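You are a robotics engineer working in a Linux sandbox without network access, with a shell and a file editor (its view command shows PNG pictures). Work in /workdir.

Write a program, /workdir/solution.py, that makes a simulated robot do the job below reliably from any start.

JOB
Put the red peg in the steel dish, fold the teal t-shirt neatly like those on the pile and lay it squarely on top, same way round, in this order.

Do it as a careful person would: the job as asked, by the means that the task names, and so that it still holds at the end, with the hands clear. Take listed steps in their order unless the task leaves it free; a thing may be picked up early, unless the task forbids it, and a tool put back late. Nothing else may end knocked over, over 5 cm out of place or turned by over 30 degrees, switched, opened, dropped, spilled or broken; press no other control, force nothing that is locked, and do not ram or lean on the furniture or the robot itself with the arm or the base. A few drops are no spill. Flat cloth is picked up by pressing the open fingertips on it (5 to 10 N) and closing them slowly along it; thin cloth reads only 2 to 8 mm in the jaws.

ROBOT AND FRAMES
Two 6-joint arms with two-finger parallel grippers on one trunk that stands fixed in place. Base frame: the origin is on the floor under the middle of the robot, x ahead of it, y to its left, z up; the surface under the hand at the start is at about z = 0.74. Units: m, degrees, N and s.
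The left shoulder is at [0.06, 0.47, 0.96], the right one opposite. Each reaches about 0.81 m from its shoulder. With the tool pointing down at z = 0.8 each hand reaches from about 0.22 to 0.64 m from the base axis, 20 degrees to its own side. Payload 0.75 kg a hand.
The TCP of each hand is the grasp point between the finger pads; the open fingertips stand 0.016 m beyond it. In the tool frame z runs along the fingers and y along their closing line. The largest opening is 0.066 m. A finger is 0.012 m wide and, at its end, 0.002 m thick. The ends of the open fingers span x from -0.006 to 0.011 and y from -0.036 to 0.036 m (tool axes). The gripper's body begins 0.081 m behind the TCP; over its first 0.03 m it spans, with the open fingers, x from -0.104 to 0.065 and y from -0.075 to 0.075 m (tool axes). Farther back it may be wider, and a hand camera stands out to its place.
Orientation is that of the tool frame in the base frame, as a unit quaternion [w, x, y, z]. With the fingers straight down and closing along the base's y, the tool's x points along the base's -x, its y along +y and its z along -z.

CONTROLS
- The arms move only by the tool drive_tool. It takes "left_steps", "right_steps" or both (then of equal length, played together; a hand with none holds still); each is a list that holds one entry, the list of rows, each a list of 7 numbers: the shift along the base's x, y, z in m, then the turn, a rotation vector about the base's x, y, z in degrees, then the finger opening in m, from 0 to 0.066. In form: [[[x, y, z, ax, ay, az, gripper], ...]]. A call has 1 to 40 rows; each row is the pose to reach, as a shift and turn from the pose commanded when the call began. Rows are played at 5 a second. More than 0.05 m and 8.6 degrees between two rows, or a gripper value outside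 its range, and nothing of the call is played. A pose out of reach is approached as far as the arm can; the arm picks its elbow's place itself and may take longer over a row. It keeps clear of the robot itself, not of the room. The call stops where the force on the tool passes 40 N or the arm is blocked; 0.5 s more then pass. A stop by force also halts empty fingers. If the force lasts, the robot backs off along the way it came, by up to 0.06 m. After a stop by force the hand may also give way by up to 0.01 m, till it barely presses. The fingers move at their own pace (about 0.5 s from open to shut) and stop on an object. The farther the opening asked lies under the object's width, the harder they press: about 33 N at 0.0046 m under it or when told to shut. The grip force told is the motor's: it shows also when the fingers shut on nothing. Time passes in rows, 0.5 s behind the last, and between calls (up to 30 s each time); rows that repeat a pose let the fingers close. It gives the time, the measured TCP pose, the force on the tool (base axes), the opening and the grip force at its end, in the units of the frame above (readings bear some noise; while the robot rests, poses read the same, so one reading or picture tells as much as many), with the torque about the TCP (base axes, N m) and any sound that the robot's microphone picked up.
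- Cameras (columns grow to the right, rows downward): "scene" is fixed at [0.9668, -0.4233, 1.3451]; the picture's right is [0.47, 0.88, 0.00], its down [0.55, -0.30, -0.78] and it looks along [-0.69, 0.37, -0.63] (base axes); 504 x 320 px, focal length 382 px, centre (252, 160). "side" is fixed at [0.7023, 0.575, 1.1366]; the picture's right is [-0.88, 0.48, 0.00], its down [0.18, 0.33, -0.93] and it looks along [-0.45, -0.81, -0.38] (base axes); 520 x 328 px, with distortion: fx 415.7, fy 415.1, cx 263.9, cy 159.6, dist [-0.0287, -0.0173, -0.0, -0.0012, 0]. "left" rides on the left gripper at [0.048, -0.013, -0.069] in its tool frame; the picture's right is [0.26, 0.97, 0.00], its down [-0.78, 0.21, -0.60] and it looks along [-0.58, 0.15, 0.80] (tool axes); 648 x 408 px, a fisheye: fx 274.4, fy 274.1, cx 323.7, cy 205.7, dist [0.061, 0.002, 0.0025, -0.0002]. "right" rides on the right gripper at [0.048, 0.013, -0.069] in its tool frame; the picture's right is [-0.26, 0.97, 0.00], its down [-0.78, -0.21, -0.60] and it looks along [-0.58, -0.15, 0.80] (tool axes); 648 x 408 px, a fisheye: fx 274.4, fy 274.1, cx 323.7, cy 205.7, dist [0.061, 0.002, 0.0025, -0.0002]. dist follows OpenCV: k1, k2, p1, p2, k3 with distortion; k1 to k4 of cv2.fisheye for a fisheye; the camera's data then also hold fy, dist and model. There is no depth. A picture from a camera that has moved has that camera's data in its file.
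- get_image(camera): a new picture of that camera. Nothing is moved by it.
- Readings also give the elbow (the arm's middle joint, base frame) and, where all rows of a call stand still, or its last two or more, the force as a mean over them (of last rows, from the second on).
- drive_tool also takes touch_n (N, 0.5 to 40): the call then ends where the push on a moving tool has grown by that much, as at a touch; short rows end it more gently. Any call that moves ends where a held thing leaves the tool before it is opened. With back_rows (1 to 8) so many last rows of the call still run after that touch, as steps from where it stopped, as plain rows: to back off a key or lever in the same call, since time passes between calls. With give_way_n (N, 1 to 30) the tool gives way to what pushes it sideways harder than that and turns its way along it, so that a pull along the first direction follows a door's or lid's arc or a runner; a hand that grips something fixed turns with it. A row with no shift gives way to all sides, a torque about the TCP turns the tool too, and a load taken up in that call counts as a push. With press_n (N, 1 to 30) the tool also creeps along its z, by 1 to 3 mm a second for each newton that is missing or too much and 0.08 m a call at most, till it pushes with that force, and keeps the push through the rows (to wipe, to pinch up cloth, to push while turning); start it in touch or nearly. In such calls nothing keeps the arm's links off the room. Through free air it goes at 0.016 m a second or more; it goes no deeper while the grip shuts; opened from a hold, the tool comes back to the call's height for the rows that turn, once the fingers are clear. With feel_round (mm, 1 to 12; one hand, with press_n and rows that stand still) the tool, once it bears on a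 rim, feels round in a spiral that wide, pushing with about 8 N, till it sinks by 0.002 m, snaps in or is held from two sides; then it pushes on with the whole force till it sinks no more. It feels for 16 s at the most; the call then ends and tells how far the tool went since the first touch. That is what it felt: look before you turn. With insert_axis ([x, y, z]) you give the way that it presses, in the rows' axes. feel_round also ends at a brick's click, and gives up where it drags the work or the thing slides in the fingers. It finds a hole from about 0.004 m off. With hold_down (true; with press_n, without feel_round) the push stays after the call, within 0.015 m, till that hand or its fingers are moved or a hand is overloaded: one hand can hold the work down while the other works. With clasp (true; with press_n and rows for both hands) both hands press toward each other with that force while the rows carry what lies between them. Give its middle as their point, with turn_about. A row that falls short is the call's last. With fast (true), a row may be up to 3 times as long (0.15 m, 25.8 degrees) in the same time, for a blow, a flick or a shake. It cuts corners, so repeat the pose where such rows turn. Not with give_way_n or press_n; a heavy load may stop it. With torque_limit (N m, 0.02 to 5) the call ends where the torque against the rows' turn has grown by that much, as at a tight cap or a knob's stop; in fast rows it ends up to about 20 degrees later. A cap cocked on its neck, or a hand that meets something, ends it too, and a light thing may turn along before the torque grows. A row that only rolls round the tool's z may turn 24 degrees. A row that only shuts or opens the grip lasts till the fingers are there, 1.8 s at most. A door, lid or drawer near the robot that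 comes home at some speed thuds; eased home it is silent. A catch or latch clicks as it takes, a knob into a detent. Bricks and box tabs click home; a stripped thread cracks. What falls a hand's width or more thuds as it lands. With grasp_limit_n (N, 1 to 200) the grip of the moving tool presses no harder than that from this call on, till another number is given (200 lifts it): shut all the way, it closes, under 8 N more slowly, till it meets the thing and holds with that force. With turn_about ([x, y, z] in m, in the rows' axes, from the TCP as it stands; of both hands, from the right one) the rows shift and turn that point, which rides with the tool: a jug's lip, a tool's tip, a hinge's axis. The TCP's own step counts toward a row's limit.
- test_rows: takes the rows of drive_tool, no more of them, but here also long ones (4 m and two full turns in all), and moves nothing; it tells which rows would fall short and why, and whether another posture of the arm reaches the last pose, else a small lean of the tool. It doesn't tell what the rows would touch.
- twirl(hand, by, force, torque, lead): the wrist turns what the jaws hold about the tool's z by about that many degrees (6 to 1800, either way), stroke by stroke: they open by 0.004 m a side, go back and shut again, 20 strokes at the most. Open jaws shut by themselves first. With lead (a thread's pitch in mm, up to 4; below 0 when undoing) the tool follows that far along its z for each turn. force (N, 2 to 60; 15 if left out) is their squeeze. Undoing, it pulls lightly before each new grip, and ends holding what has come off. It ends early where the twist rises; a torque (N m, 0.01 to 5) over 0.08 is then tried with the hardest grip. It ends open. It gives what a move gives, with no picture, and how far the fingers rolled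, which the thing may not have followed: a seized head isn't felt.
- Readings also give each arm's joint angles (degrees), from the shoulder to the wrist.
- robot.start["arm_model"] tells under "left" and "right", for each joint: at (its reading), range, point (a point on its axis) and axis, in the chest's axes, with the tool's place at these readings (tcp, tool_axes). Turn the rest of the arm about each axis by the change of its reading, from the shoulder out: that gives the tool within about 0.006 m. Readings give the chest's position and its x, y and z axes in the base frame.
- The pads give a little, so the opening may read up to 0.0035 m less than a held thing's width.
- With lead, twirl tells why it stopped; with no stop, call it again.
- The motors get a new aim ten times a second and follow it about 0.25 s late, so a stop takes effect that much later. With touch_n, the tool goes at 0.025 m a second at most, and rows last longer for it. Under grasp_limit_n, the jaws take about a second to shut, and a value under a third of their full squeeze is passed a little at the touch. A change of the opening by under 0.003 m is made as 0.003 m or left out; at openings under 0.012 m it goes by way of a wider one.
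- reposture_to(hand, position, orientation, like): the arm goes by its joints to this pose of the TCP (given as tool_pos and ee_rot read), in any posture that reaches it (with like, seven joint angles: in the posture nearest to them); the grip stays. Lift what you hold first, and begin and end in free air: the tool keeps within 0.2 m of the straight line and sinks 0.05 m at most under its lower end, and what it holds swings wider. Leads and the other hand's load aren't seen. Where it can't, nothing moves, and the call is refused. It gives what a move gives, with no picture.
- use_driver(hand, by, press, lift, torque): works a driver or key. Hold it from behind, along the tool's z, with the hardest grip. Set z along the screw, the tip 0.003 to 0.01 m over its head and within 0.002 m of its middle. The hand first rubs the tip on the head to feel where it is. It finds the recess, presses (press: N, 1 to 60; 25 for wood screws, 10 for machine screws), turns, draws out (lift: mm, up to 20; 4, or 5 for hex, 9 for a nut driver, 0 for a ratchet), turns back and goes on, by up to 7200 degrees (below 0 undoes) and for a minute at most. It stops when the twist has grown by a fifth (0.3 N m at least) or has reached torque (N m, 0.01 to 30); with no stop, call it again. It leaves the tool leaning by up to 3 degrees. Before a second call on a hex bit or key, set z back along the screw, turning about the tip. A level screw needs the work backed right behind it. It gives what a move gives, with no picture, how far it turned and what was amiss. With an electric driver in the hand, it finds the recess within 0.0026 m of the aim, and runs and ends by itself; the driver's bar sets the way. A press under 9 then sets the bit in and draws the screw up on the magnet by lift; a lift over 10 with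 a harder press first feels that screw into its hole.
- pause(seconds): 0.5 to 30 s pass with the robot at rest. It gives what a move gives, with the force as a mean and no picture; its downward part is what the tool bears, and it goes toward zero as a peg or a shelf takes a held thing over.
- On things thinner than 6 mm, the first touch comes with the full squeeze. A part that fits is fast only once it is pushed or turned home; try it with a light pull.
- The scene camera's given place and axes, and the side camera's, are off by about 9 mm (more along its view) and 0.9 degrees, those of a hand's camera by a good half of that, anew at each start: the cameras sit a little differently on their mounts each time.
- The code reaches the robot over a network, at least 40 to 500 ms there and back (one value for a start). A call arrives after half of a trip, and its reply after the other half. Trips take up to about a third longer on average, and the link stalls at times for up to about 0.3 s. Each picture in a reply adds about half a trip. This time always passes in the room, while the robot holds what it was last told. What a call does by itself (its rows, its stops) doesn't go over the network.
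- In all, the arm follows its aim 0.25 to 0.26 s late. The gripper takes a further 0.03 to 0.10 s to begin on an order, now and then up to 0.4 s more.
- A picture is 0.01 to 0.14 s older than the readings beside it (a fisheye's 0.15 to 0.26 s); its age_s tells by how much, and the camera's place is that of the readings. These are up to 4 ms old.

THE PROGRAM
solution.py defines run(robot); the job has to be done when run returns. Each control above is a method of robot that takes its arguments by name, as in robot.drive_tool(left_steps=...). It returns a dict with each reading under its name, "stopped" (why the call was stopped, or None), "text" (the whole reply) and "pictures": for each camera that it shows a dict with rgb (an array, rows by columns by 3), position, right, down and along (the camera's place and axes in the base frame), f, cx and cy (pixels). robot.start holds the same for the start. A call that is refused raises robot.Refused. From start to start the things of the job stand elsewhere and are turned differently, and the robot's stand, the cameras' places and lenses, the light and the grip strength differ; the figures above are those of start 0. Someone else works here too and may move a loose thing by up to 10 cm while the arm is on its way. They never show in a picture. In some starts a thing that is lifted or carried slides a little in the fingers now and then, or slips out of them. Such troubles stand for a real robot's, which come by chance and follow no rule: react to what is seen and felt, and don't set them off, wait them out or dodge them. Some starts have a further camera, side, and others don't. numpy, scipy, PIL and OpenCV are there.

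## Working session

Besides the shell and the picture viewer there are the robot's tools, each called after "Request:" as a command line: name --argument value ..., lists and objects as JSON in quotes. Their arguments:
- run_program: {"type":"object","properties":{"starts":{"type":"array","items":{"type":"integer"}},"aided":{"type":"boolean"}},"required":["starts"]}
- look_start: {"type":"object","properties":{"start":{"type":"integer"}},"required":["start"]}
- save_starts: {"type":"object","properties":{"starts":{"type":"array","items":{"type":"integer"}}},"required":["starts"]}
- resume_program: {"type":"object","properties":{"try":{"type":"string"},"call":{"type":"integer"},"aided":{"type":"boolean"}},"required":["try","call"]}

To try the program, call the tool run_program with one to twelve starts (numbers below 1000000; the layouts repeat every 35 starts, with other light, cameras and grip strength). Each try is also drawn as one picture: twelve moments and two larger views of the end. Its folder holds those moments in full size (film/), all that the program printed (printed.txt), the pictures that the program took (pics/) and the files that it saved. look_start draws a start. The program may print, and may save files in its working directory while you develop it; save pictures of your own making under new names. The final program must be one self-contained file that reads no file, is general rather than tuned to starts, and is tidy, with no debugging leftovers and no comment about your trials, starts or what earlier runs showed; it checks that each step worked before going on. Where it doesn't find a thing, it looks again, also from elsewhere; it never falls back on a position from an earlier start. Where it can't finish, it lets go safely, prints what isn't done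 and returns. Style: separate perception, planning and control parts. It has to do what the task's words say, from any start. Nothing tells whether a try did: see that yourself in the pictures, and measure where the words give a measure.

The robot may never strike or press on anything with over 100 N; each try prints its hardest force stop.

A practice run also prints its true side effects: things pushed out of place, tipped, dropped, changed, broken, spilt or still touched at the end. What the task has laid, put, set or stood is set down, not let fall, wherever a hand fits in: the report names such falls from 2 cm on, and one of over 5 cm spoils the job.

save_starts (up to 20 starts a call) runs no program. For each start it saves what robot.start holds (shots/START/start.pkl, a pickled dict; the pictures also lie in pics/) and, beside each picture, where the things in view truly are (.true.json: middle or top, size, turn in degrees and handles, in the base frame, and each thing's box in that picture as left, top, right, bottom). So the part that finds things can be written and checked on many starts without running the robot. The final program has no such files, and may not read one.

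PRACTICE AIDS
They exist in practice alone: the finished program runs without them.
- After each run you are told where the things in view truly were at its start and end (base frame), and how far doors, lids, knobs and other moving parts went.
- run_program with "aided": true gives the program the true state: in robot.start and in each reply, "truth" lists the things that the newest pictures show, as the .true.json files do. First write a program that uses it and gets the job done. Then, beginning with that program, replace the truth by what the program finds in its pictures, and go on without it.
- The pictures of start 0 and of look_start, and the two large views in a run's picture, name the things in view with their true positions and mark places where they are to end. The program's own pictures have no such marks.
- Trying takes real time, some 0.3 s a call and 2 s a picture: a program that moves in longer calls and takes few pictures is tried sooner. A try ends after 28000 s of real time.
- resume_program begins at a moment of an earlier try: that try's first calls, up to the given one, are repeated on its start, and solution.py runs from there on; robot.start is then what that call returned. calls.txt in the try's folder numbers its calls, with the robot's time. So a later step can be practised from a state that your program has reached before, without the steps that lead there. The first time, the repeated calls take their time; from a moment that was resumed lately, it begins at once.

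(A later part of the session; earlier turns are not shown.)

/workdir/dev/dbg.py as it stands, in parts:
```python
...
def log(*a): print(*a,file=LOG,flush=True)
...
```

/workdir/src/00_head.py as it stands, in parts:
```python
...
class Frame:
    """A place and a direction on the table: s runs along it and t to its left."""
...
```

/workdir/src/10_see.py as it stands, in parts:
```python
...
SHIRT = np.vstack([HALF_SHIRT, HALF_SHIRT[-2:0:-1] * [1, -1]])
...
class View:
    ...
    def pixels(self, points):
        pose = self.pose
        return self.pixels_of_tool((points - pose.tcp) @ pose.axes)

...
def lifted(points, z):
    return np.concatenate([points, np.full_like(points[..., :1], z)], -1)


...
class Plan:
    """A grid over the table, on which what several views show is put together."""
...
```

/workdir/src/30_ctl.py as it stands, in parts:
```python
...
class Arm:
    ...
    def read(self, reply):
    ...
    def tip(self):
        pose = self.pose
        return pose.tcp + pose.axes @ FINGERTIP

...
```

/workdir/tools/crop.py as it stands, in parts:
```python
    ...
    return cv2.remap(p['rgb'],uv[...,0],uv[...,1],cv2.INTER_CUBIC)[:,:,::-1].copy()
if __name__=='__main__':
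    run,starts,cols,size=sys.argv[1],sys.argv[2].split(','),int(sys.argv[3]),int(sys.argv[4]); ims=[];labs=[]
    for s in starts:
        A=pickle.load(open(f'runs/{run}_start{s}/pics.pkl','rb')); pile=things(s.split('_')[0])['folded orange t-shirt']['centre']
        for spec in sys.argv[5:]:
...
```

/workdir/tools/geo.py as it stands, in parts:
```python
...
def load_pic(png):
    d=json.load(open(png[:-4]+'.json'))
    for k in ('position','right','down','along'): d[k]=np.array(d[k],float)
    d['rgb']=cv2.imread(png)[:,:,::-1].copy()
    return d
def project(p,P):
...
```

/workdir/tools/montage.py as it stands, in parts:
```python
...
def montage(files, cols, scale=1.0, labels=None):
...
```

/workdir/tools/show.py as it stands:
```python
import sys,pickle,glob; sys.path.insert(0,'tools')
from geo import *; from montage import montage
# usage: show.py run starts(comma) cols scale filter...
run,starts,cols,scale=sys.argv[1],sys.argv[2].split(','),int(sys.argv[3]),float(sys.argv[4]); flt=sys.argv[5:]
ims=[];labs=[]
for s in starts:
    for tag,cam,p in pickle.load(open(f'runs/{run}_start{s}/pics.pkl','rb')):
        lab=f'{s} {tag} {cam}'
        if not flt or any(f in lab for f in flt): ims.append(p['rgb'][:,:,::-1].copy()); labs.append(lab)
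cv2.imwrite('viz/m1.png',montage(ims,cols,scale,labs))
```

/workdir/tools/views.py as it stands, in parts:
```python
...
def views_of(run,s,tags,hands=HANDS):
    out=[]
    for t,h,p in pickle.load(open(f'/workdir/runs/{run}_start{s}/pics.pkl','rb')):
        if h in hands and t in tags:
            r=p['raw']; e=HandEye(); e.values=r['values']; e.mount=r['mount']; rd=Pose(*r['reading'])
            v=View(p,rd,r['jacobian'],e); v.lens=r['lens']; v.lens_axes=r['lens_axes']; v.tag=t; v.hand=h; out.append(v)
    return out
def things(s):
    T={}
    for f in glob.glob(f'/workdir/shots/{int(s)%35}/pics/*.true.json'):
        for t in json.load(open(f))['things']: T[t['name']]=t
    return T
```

View /workdir/viz/m1.png

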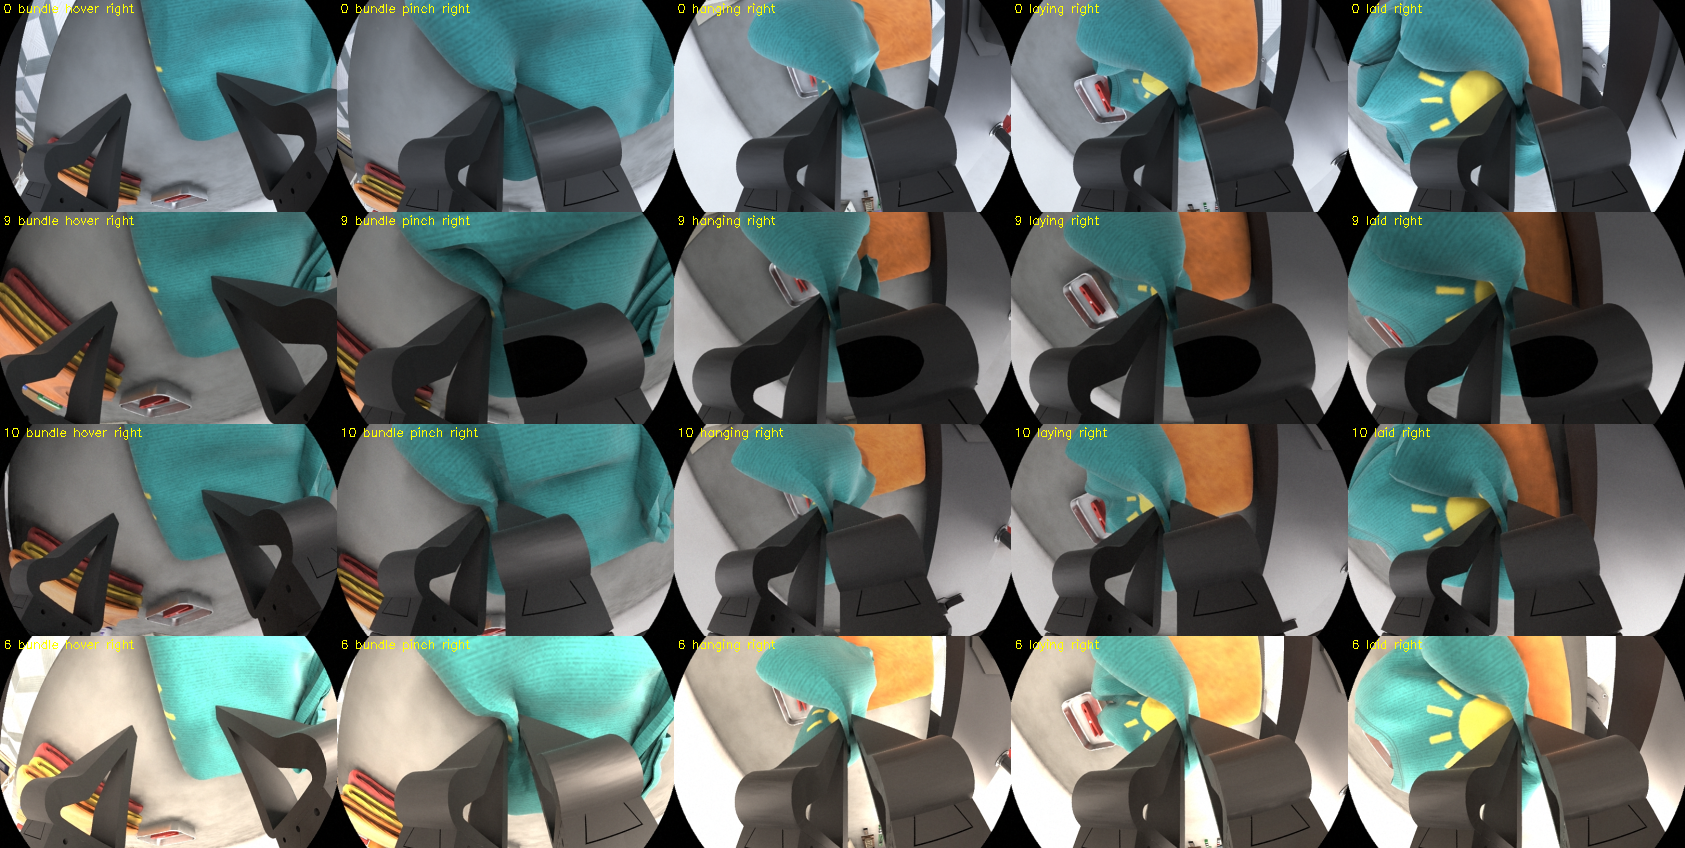

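```bash
cd /workdir && python3 tools/show.py 013 0,9,6,11 5 0.52 'half pinch left' 'half lifted left' 'half over' 'half left'
```

```text
(no output)
```

View /workdir/viz/m1.png

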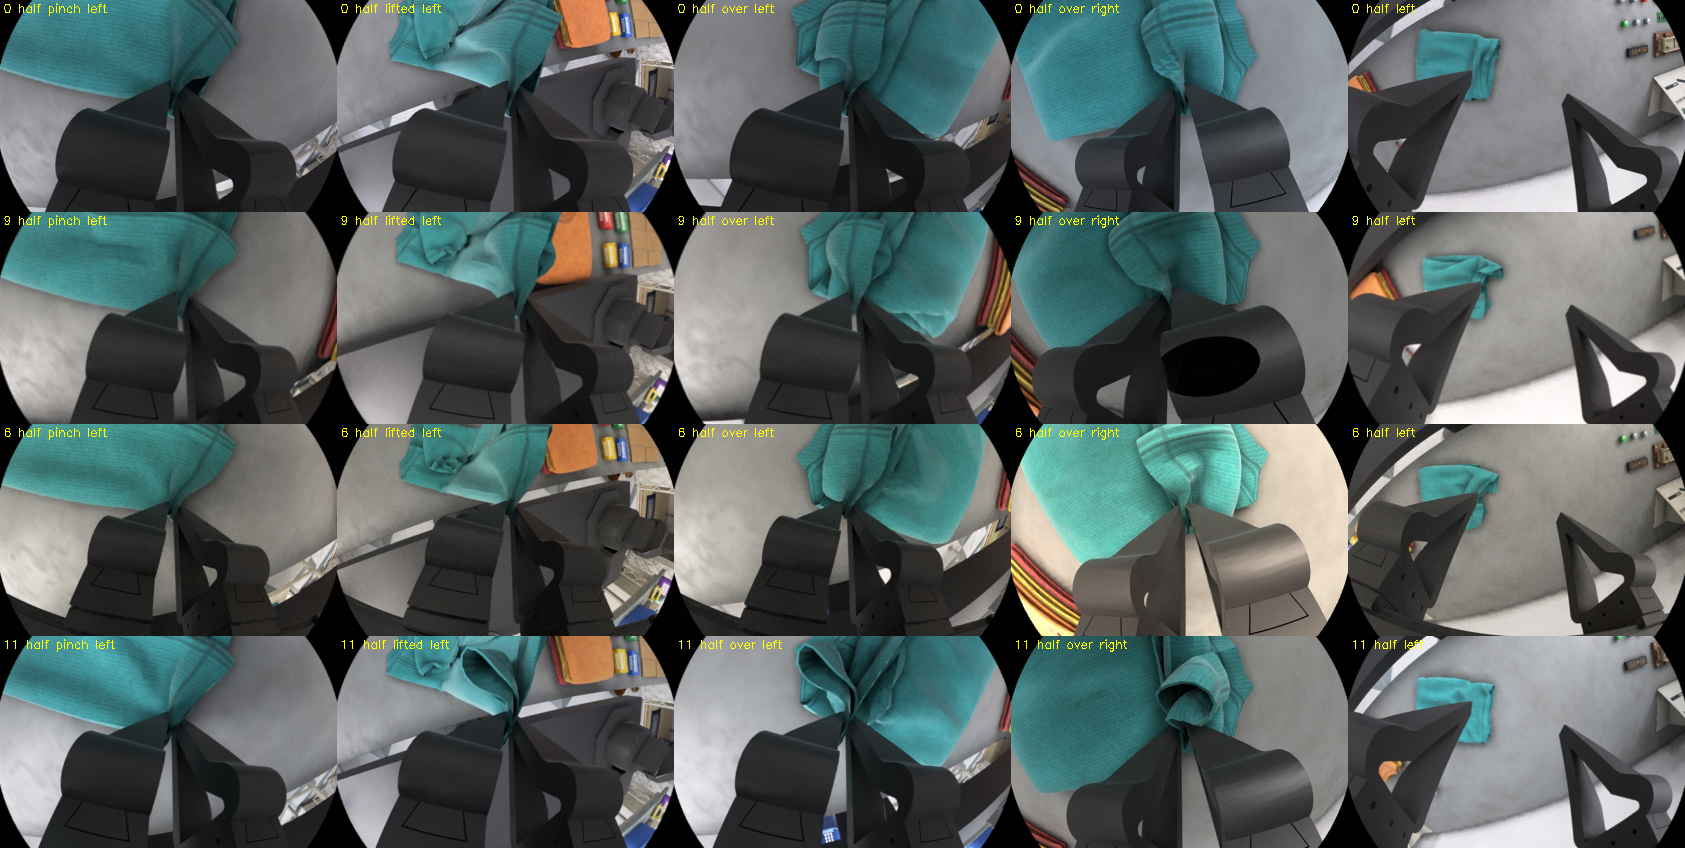

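```bash
cd /workdir && cat > tools/strip.py <<'EOF'
import sys,pickle,re; sys.path.insert(0,'tools')
from geo import *; from montage import montage
# strip.py run starts cols scale s0,s1,t,z tag...  top view in the shirt's own frame (last SHIRT line of that tag)
def fuse(ps,P):
    best=np.zeros(P.shape[:2]); out=np.zeros((*P.shape[:2],3),np.uint8)
    for p in ps:
        uv=project(p,P).astype(np.float32); clear=np.unpackbits(p['clear'])[:408*648].reshape(408,648)
        d=P-p['position']; w=cv2.remap(clear,uv[...,0],uv[...,1],cv2.INTER_NEAREST)*abs(d[...,2])/np.linalg.norm(d,axis=-1)**2
        im=cv2.remap(p['rgb'],uv[...,0],uv[...,1],cv2.INTER_CUBIC); m=w>best; out[m]=im[m]; best[m]=w[m]
    return out[:,:,::-1].copy()
def frame(run,s,tag):
    L=open(f'runs/{run}_start{s}/log.txt').read().split('\n'); i=L.index('== '+tag)
    l=next(x for x in L[i:] if 'SHIRT' in x); m=re.match(r'\s*SHIRT \[(.*?)\] (\S+) (\{.*\})',l)
    return np.array(m[1].split(),float),np.radians(float(m[2])),eval(m[3])
if __name__=='__main__':
    run,starts,cols,scale=sys.argv[1],sys.argv[2].split(','),int(sys.argv[3]),float(sys.argv[4]); s0,s1,t,z=map(float,sys.argv[5].split(','))
    ims=[];labs=[]
    for s in starts:
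        A=pickle.load(open(f'runs/{run}_start{s}/pics.pkl','rb'))
        for tag in sys.argv[6:]:
            try: o,a,f=frame(run,s,tag)
            except Exception: ims.append(np.zeros((len(np.arange(s1,s0,-.001)),len(np.arange(t,-t,-.001)),3),np.uint8)); labs.append(s); continue
            mid=np.mean([f['left'],f['right']]) if 'left' in f and 'right' in f else 0
            S,T=np.meshgrid(np.arange(s1,s0,-.001),np.arange(t,-t,-.001)+mid,indexing='ij')
            P=np.stack([o[0]+S*np.cos(a)-T*np.sin(a),o[1]+S*np.sin(a)+T*np.cos(a),np.full_like(S,z)],-1)
            im=fuse([p for tg,c,p in A if tg==tag and c!='scene'],P)
            for tt in(-0.0945,0,0.0945): im[::4,int((t-tt)*1000)]=(0,0,255)
            ims.append(im); labs.append(f'{s} {tag}')
    cv2.imwrite('viz/m1.png',montage(ims,cols,scale,labs))
EOF
python3 tools/strip.py 013 0,3,6,7,9,11,4,1,2,5,8,10 6 1.1 -0.02,0.48,0.12,0.748 strip; cp viz/m1.png viz/m2.png;  python3 tools/strip.py 013 0,3,6,7,9,11 6 0.7 -0.02,0.48,0.28,0.746 rot near far; for s in 0 3 6 7 9 11 4 1 2 5 8 10; do for t in near slid far; do sed -n "/== $t\$/,/SHIRT/p" runs/013_start$s/log.txt | grep SHIRT | head -1 | cut -c8- | tr -d "'" | tr '\n' ' '; done; echo; done
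```

```text
 [ 0.412 -0.1  ] 75.1 {left: [0.077, 0.077]} q 0.9  [ 0.317 -0.112] 88.6 {left: [0.077, 0.077]} q 0.81  [ 0.32  -0.117] 87.8 {left: [0.078, 0.083], right: [-0.089, -0.094]} q 0.85 
 [ 0.429 -0.091] 73.9 {left: [0.083, 0.054]} q 0.88  [ 0.349 -0.107] 89.9 {left: [0.083, 0.075]} q 0.83  [ 0.343 -0.108] 90.2 {left: [0.078, 0.07], right: [-0.095, -0.118]} q 0.86 
 [ 0.396 -0.101] 72.1 {left: [0.072, 0.079]} q 0.98  [ 0.316 -0.11 ] 89.1 {left: [0.074, 0.078]} q 0.98  [ 0.314 -0.108] 88.6 {left: [0.069, 0.068], right: [-0.093, -0.102]} q 0.9 
 [ 0.425 -0.109] 79.2 {left: [0.072, 0.08]} q 0.88  [ 0.32  -0.111] 89.8 {left: [0.074, 0.082]} q 0.86  [ 0.317 -0.109] 89.5 {left: [0.069, 0.071], right: [-0.092, -0.101]} q 0.79 
 [ 0.421 -0.1  ] 75.8 {left: [0.078, 0.074]} q 0.89  [ 0.319 -0.11 ] 88.6 {left: [0.075, 0.069]} q 0.9  [ 0.311 -0.109] 88.1 {left: [0.065, 0.067], right: [-0.099, -0.101]} q 0.89 
 [ 0.429 -0.111] 78.5 {left: [0.07, 0.08]} q 0.92  [ 0.319 -0.111] 89.1 {left: [0.073, 0.081]} q 0.91  [ 0.318 -0.11 ] 88.9 {left: [0.066, 0.073], right: [-0.095, -0.106]} q 0.89 
 [ 0.418 -0.098] 77.7 {left: [0.076, 0.087]} q 0.83  [ 0.322 -0.109] 89.9 {left: [0.079, 0.077]} q 0.92  [ 0.325 -0.106] 91.0 {left: [0.072, 0.069], right: [-0.089, -0.103]} q 0.88 
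 [ 0.427 -0.105] 78.9 {left: [0.078, 0.083]} q 1.0  [ 0.32  -0.114] 90.2 {left: [0.081, 0.077]} q 0.9  [ 0.326 -0.112] 91.5 {left: [0.079, 0.072], right: [-0.092, -0.101]} q 0.8 
 [ 0.43  -0.097] 74.0 {left: [0.092, 0.067]} q 0.9  [ 0.342 -0.106] 89.6 {left: [0.069, 0.081]} q 0.82  [ 0.347 -0.12 ] 89.0 {left: [0.074, 0.092], right: [-0.086, -0.091]} q 0.8 
 [ 0.381 -0.1  ] 71.2 {left: [0.077, 0.08]} q 0.91  [ 0.315 -0.115] 88.8 {left: [0.075, 0.084]} q 0.84  [ 0.317 -0.114] 89.0 {left: [0.072, 0.077], right: [-0.089, -0.099]} q 0.89 
 [ 0.423 -0.104] 73.6 {left: [0.07, 0.072]} q 0.94  [ 0.324 -0.11 ] 87.5 {left: [0.06, 0.077]} q 0.81  [ 0.318 -0.108] 87.4 {left: [0.055, 0.073], right: [-0.097, -0.11]} q 0.77 
 [ 0.392 -0.099] 72.9 {left: [0.07, 0.084]} q 0.91  [ 0.321 -0.112] 89.3 {left: [0.071, 0.083]} q 0.88  [ 0.316 -0.107] 87.7 {left: [0.068, 0.074], right: [-0.094, -0.101]} q 0.87 
```

View /workdir/viz/m2.png

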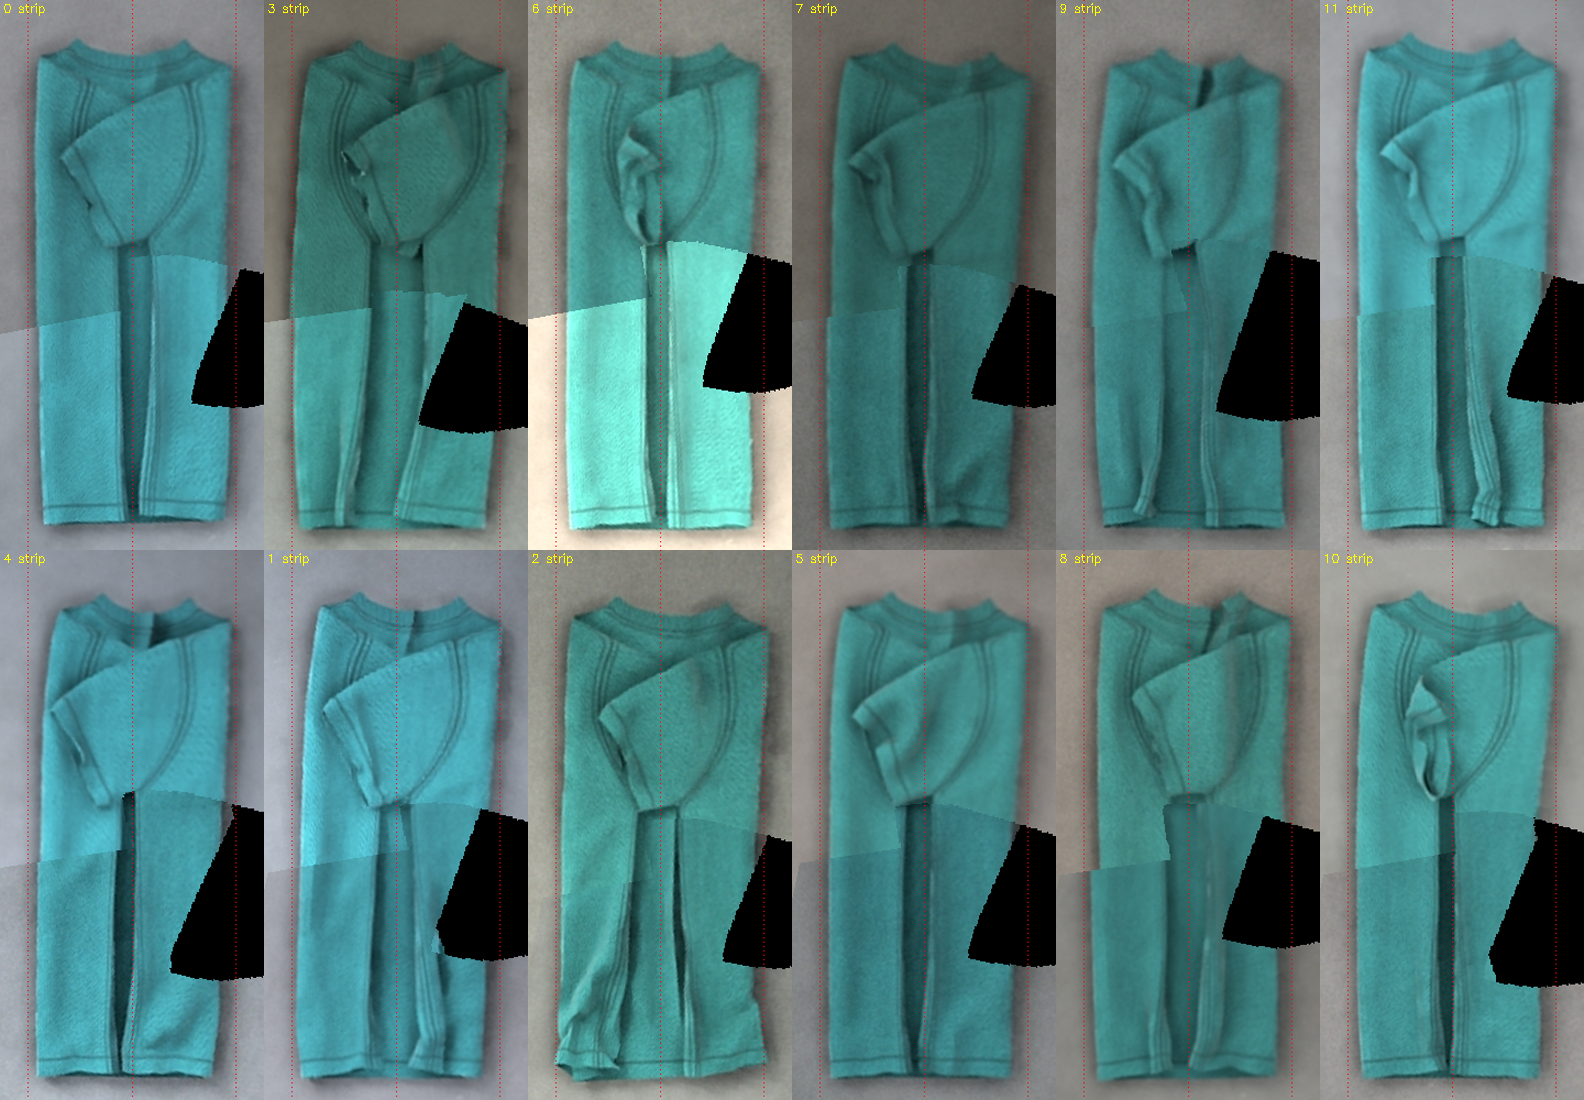

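```bash
cd /workdir && python3 tools/strip.py 013 3,9,4,8 4 0.75 -0.02,0.48,0.28,0.746 rot near slid far; for s in 0 3 6 7 9 11 4 1 2 5 8 10; do for t in cal rot; do sed -n "/== $t\$/,/SHIRT/p" runs/013_start$s/log.txt | grep SHIRT | head -1 | cut -c8- | tr -d "'" | tr '\n' ' '; done; echo; done
```

```text
 [0.27 0.09] 15.3 {} q 0.93  [ 0.421 -0.101] 75.4 {} q 0.88 
 [0.288 0.102] 8.2 {} q 0.85  [ 0.442 -0.099] 76.9 {} q 1.0 
 [0.268 0.148] 8.6 {} q 0.91  [ 0.404 -0.102] 73.5 {} q 1.0 
 [0.223 0.071] 10.4 {} q 0.93  [ 0.435 -0.108] 79.0 {} q 0.99 
 [0.208 0.157] 4.8 {} q 0.87  [ 0.431 -0.099] 77.8 {} q 0.81 
 [0.236 0.085] 7.9 {} q 0.9  [ 0.438 -0.108] 78.9 {} q 0.78 
 [0.192 0.126] 6.4 {} q 0.94  [ 0.428 -0.101] 77.7 {} q 0.84 
 [0.237 0.101] 7.2 {} q 0.88  [ 0.438 -0.106] 78.8 {} q 1.0 
 [0.238 0.077] 7.8 {} q 0.91  [ 0.443 -0.103] 76.2 {} q 0.84 
 [0.228 0.183] 4.9 {} q 0.86  [ 0.391 -0.102] 71.1 {} q 0.79 
 [0.278 0.089] 15.8 {} q 0.9  [ 0.435 -0.104] 76.6 {} q 1.0 
 [0.215 0.192] -3.8 {} q 0.85  [ 0.403 -0.101] 73.0 {} q 1.0 
```

View /workdir/viz/m1.png

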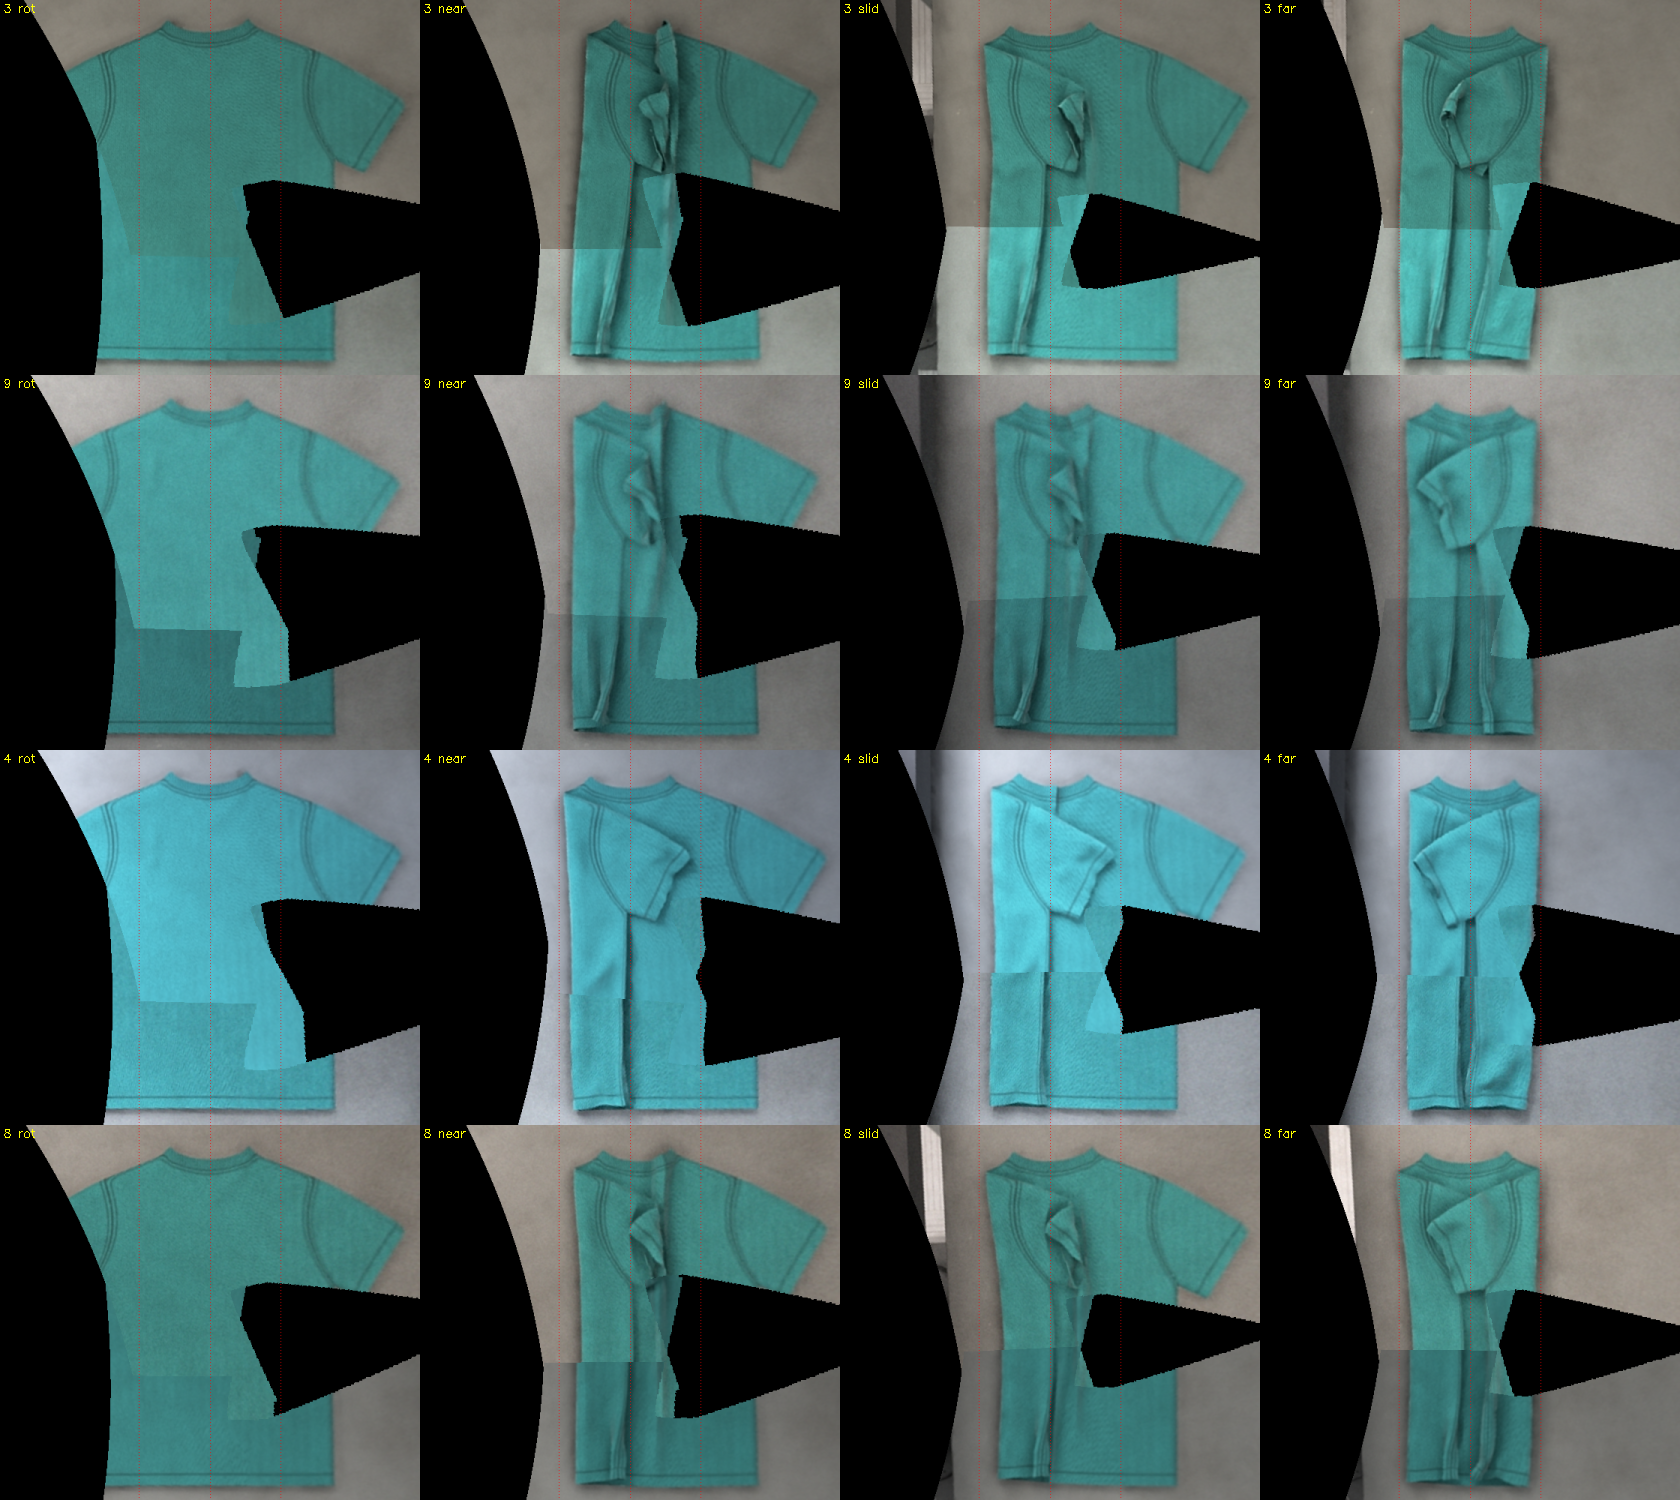

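```bash
cd /workdir && for s in 0 3 6 7 9 11 4 1 2 5 8 10; do echo "start $s"; sed -n "/== near pinch/,/== near over/p" runs/013_start$s/log.txt | grep -E 'tip' | tail -2 | cut -c8-120;  done; sed -n "/== slide1/,/== rot/p" runs/013_start5/log.txt | cut -c1-130;  python3 tools/strip.py 013 0,3,6,7,9,11,4,1,2,5,8,10 6 0.85 -0.02,0.48,0.16,0.746 near
```

```text
start 0
left tip [0.496 0.197 0.746] err [-4.  2. -9.] dR [-0.2  0.6 -0.1] F [ 5.4 -3.5  5. ] w 0.0041
right tip [ 0.369 -0.061  0.754] err [-1. -0. -0.] dR [-0.1  0.3  0. ] F [-16.3 -16.6   4. ] w 0.0036
start 3
left tip [0.517 0.199 0.75 ] err [-4. -0. -4.] dR [-0.3  0.6 -0.1] F [15.2 -9.6 11.7] w 0.0037
right tip [ 0.391 -0.059  0.753] err [ 0.  2. -1.] dR [ 0.3 -0.2 -0.4] F [-9.4 -8.7  4.8] w 0.0041
start 6
left tip [0.492 0.193 0.75 ] err [-2.  1. -4.] dR [-0.2  0.7 -0.3] F [ 5.8 -3.3  5.5] w 0.0026
right tip [ 0.352 -0.061  0.753] err [-1.  2. -1.] dR [ 0.5  0.  -0.1] F [-15.3 -15.6   3.9] w 0.0029
start 7
left tip [0.505 0.203 0.748] err [-2.  2. -6.] dR [-0.2  0.4  0.2] F [ 3.  -2.   6.2] w 0.0032
right tip [ 0.388 -0.069  0.755] err [-1. -0.  1.] dR [ 0.2  0.3 -0.1] F [-17.6 -16.4   3.8] w 0.0027
start 9
left tip [0.492 0.203 0.747] err [-4.  1. -7.] dR [ 0.1  0.6 -0.3] F [ 2.6 -2.5  6.1] w 0.0032
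right tip [ 0.373 -0.058  0.753] err [-1.  2. -1.] dR [ 0.2 -0.   0.1] F [-14.4 -14.1   3.6] w 0.0026
start 11
left tip [0.513 0.193 0.749] err [-3.  1. -5.] dR [0.  0.3 0.1] F [14.1 -8.3 10.7] w 0.0041
right tip [ 0.397 -0.067  0.754] err [ 2.  1. -0.] dR [ 0.9 -0.3 -0.4] F [-9.4 -9.2  4.8] w 0.0029
start 4
left tip [0.505 0.203 0.751] err [-2.  2. -3.] dR [0.1 0.4 0. ] F [12.8 -7.5 -0.3] w 0.0031
right tip [ 0.383 -0.062  0.755] err [-1. -0.  1.] dR [ 0.5  0.4 -0.1] F [-17.1 -16.7   3. ] w 0.0034
start 1
left tip [0.5   0.19  0.752] err [ 0.  1. -2.] dR [-0.2  0.4  0.3] F [ 5.4 -4.5  5.5] w 0.0031
right tip [ 0.383 -0.067  0.754] err [-0.  2.  0.] dR [0.1 0.1 0.3] F [-17.2 -16.7   3.8] w 0.0031
start 2
left tip [0.514 0.201 0.747] err [-1.  2. -7.] dR [0.  0.7 0.3] F [10.5 -7.1  5.9] w 0.0032
right tip [ 0.39 -0.06  0.75] err [ 1.  1. -4.] dR [ 0.3  0.4 -0.3] F [-12.4 -14.3   4.3] w 0.0019
start 5
left tip [0.498 0.192 0.748] err [-4. -1. -6.] dR [0.2 0.7 0. ] F [ 3.3 -3.6  5.7] w 0.003
right tip [ 0.344 -0.055  0.756] err [-2. -1.  2.] dR [-0.  -0.1 -0.1] F [-16.1 -18.    3.4] w 0.0034
start 8
left tip [0.507 0.193 0.75 ] err [-2. -2. -4.] dR [0.2 0.1 0.1] F [ 8.2 -6.1  5.6] w 0.003
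right tip [ 0.383 -0.063  0.754] err [-1. -0.  0.] dR [ 0.5  0.4 -0.1] F [-15.8 -15.2   3.6] w 0.0033
start 10
left tip [0.505 0.196 0.748] err [-2. -0. -6.] dR [-0.   0.6  0.2] F [13.3 -9.1 11.6] w 0.0036
right tip [ 0.359 -0.057  0.754] err [-1.  0. -0.] dR [ 0.4  0.  -0.3] F [-15.5 -15.1   3.7] w 0.003
== slide1
t=57.1 left tip [0.573 0.273 0.84 ] err [ 1.  1. -6.] dR [0.8 0.1 0.1] F [-24.2   9.   -0.5] w 0.0
t=57.1 right tip [0.294 0.115 0.844] err [ 0. -3. -3.] dR [-0.4  0.8  0.7] F [ -9.1 -24.6  -0.6] w 0.0
t=58.4 left tip [0.568 0.277 0.753] err [-4.  4. -5.] dR [ 0.5  0.1 -0.5] F [ 3.5 -1.4  3.6] w 0.0
t=58.4 right tip [0.293 0.11  0.757] err [-0. -8. -2.] dR [-0.4  0.6 -0.2] F [3.1 6.1 4.6] w 0.0
t=59.7 left tip [0.568 0.276 0.745] err [-3.  4. -2.] dR [0.4 0.5 0.3] F [-20.    8.2   9.1] w 0.0
t=59.7 right tip [0.291 0.114 0.744] err [-3. -4. -3.] dR [-0.3  0.4  0.4] F [ -6.8 -20.2   9.6] w 0.0
t=64.7 left tip [0.453 0.255 0.745] err [15. -4. -1.] dR [ 1.1 -3.2  0.1] F [14.9 -3.2 13.1] w 0.0
t=64.7 right tip [ 0.54  -0.044  0.744] err [ 8. 23. -4.] dR [1.5 1.3 1.1] F [ 9.7 10.7  8. ] w 0.0
t=66.0 left tip [0.444 0.252 0.805] err [ 7. -7. -0.] dR [ 3.  -0.2  0.4] F [ 0.2  1.2 -8.2] w 0.0
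t=66.0 right tip [ 0.521 -0.066  0.805] err [-11.   1.  -2.] dR [-0.5  3.2  1. ] F [16.2 15.6 -6.1] w 0.0
== rot
```

View /workdir/viz/m1.png

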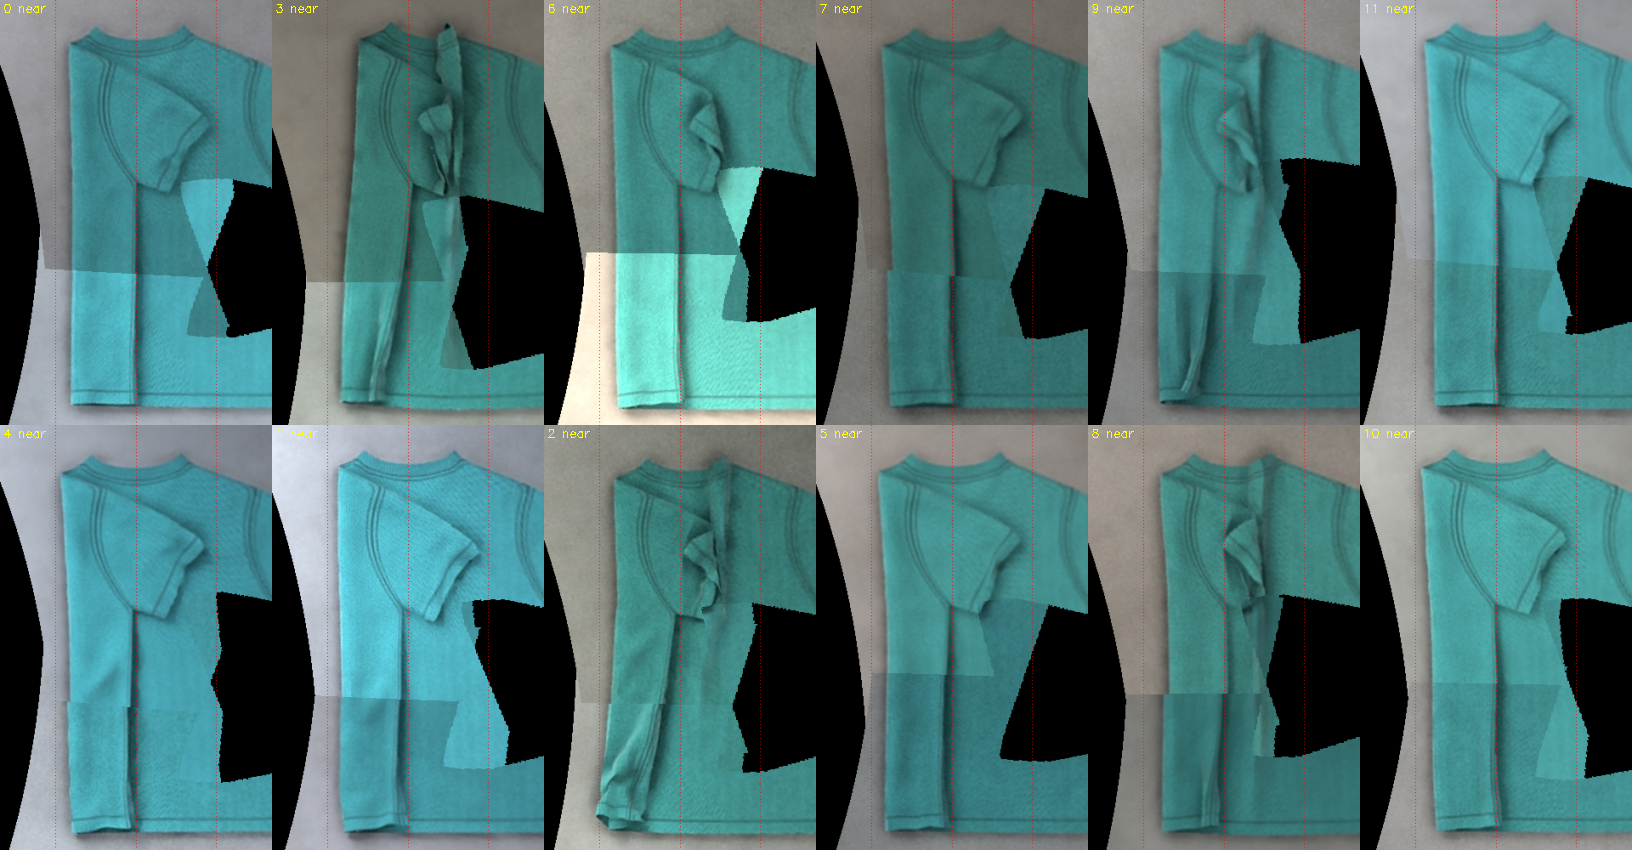

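```bash
cd /workdir && cat tools/views.py tools/t_pile.py tools/stubs.py; cat > tools/sag.py <<'EOF'
import sys,re,glob,numpy as np
SH={'left':np.array([.06,.47]),'right':np.array([.06,-.47])}
X=[];Y=[]
for f in sorted(glob.glob(f'runs/{sys.argv[1]}_start*/log.txt')):
    last={}
    for l in open(f):
        m=re.match(r't=\S+ (\w+) tip \[(.*?)\] err \[(.*?)\]',l)
        if not m: continue
        h=m[1]; tip=np.array(m[2].split(),float); err=np.array(m[3].split(),float)
        r=tip[:2]-SH[h]; n=np.linalg.norm(r); e=np.array([err[:2]@r/n,err[2]])
        if h in last and min(tip[2],last[h][0][2])>0.757 or h in last and last[h][0][2]>0.78 and tip[2]>0.745:
            t0,n0,e0=last[h]; X.append([n-n0,n*n-n0*n0,tip[2]-t0[2],np.sign(tip[2]-t0[2])*(abs(tip[2]-t0[2])>0.01),*e0,1]); Y.append(e)
        last[h]=(tip,n,e)
X=np.array(X);Y=np.array(Y); print(len(X),'sd',Y.std(0))
for cols in([0,4,5,6],[1,4,5,6],[0,2,3,4,5,6]):
    c=np.linalg.lstsq(X[:,cols],Y,rcond=None)[0]; print(cols,c.T.round(2),(Y-X[:,cols]@c).std(0).round(1))
EOF
python3 tools/sag.py 013
```

```text
import pickle,glob,json,numpy as np
exec(''.join(open(f).read() for f in sorted(glob.glob('/workdir/src/[0-3]*.py'))))
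def views_of(run,s,tags,hands=HANDS):
    out=[]
    for t,h,p in pickle.load(open(f'/workdir/runs/{run}_start{s}/pics.pkl','rb')):
        if h in hands and t in tags:
            r=p['raw']; e=HandEye(); e.values=r['values']; e.mount=r['mount']; rd=Pose(*r['reading'])
            v=View(p,rd,r['jacobian'],e); v.lens=r['lens']; v.lens_axes=r['lens_axes']; v.tag=t; v.hand=h; out.append(v)
    return out
def things(s):
    T={}
    for f in glob.glob(f'/workdir/shots/{int(s)%35}/pics/*.true.json'):
        for t in json.load(open(f))['things']: T[t['name']]=t
    return T
import sys,time; sys.path.insert(0,'tools'); from views import *; import views as M
E=[]
for s in sys.argv[2].split(','):
    C=views_of(sys.argv[1],s,['cal'],['right']); N=views_of(sys.argv[1],s,['side'],['right']); P=views_of(sys.argv[1],s,['pile'],['right']); T=things(s)['folded orange t-shirt']
    def d(p): return None if p is None else np.r_[(p.shirt.middle.origin-T['centre'][:2])*1000,wrap(p.shirt.middle.angle-T['yaw']-90),1000*np.array([p.shirt.width,p.shirt.folded_length,p.top-.74])].round().astype(int)
    a=find_pile(N+C[:2],1.0); K=Pile(a.shirt.folded(0.185,0.229),0.795)
    r=[d(a)]+[d(find_pile(v,1.0,K))[:3] for v in (N,N[:1],N[1:],P[:1],P[:1]+N[1:])]
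    print(s,*r); E.append(np.concatenate(r))
print(np.mean(E,0).round(1)); print(np.std(E,0).round(1))
def _F(n,off=0): t=f.T[n]; return S.Frame(t['centre'],t['yaw']+off)
S.find_peg=lambda *a,**k:_F('red peg'); S.find_dish=lambda *a,**k:_F('steel dish')
S.find_pile=lambda *a,**k:S.Pile(S.Garment(_F('folded orange t-shirt',90).moved(-0.3375,0),1.0).folded(0.189,0.229),0.80)
S.align=lambda v,g,*a,**k:(g,1.0)
S.find_dish.score=1
929 sd [4.24122037 6.5552942 ]
[0, 4, 5, 6] [[-2.990e+00  2.000e-02  1.300e-01 -1.030e+00]
 [-4.173e+01 -2.300e-01  6.000e-02  2.500e-01]] [4.1 5.3]
[1, 4, 5, 6] [[-4.750e+00  2.000e-02  1.400e-01 -1.030e+00]
 [-4.889e+01 -2.200e-01  7.000e-02  2.900e-01]] [4.1 5.2]
[0, 2, 3, 4, 5, 6] [[ 11.98  20.65   0.83   0.06   0.15  -0.4 ]
 [-28.32  15.68   1.1   -0.2    0.07   0.87]] [2.6 4.5]
```

```bash
cd /workdir && cat > tools/t_collar.py <<'EOF'
import sys,time; sys.path.insert(0,'tools'); from views import *; from montage import montage
ims=[];labs=[]
for s in sys.argv[2].split(','):
    N=views_of(sys.argv[1],s,['side','pile'],['right']); T=things(s)['folded orange t-shirt']
    F=Frame(T['centre'],T['yaw']+90); pl=Plan(F,(-0.14,0.14),(-0.12,0.12),0.0015)
    for v in N:
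        uv=v.pixels(lifted(pl.points,0.802)).astype(np.float32)[::-1,::-1]
        ims.append(cv2.remap(v.rgb,uv[...,0].copy(),uv[...,1].copy(),cv2.INTER_CUBIC)[:,:,::-1].copy()); labs.append(s)
cv2.imwrite('viz/m1.png',montage(ims,9,1.0,labs))
EOF
python3 tools/t_collar.py 013 0,3,6,7,9,11,4,1,2,5,8,10; grep -h THINGS runs/013_start*/log.txt | awk 'NR%4==1' | sed 's/.*pile//'
```

```text
 (([0.348, -0.436], 4), array([0.181, 0.222, 0.794]))
 (([0.359, -0.346], -1), array([0.181, 0.222, 0.791]))
 (([0.301, -0.353], 0), array([0.179, 0.225, 0.799]))
 (([0.347, -0.412], 4), array([0.181, 0.223, 0.801]))
 (([0.34, -0.417], 1), array([0.184, 0.224, 0.791]))
 (([0.348, -0.424], 3), array([0.178, 0.22 , 0.8  ]))
 (([0.287, -0.406], 0), array([0.183, 0.23 , 0.788]))
 (([0.302, -0.356], 355), array([0.176, 0.228, 0.802]))
 (([0.348, -0.391], 4), array([0.18 , 0.222, 0.795]))
 (([0.302, -0.427], 1), array([0.183, 0.227, 0.795]))
 (([0.341, -0.414], 177), array([0.178, 0.221, 0.807]))
 (([0.294, -0.329], -5), array([0.18 , 0.227, 0.795]))
```

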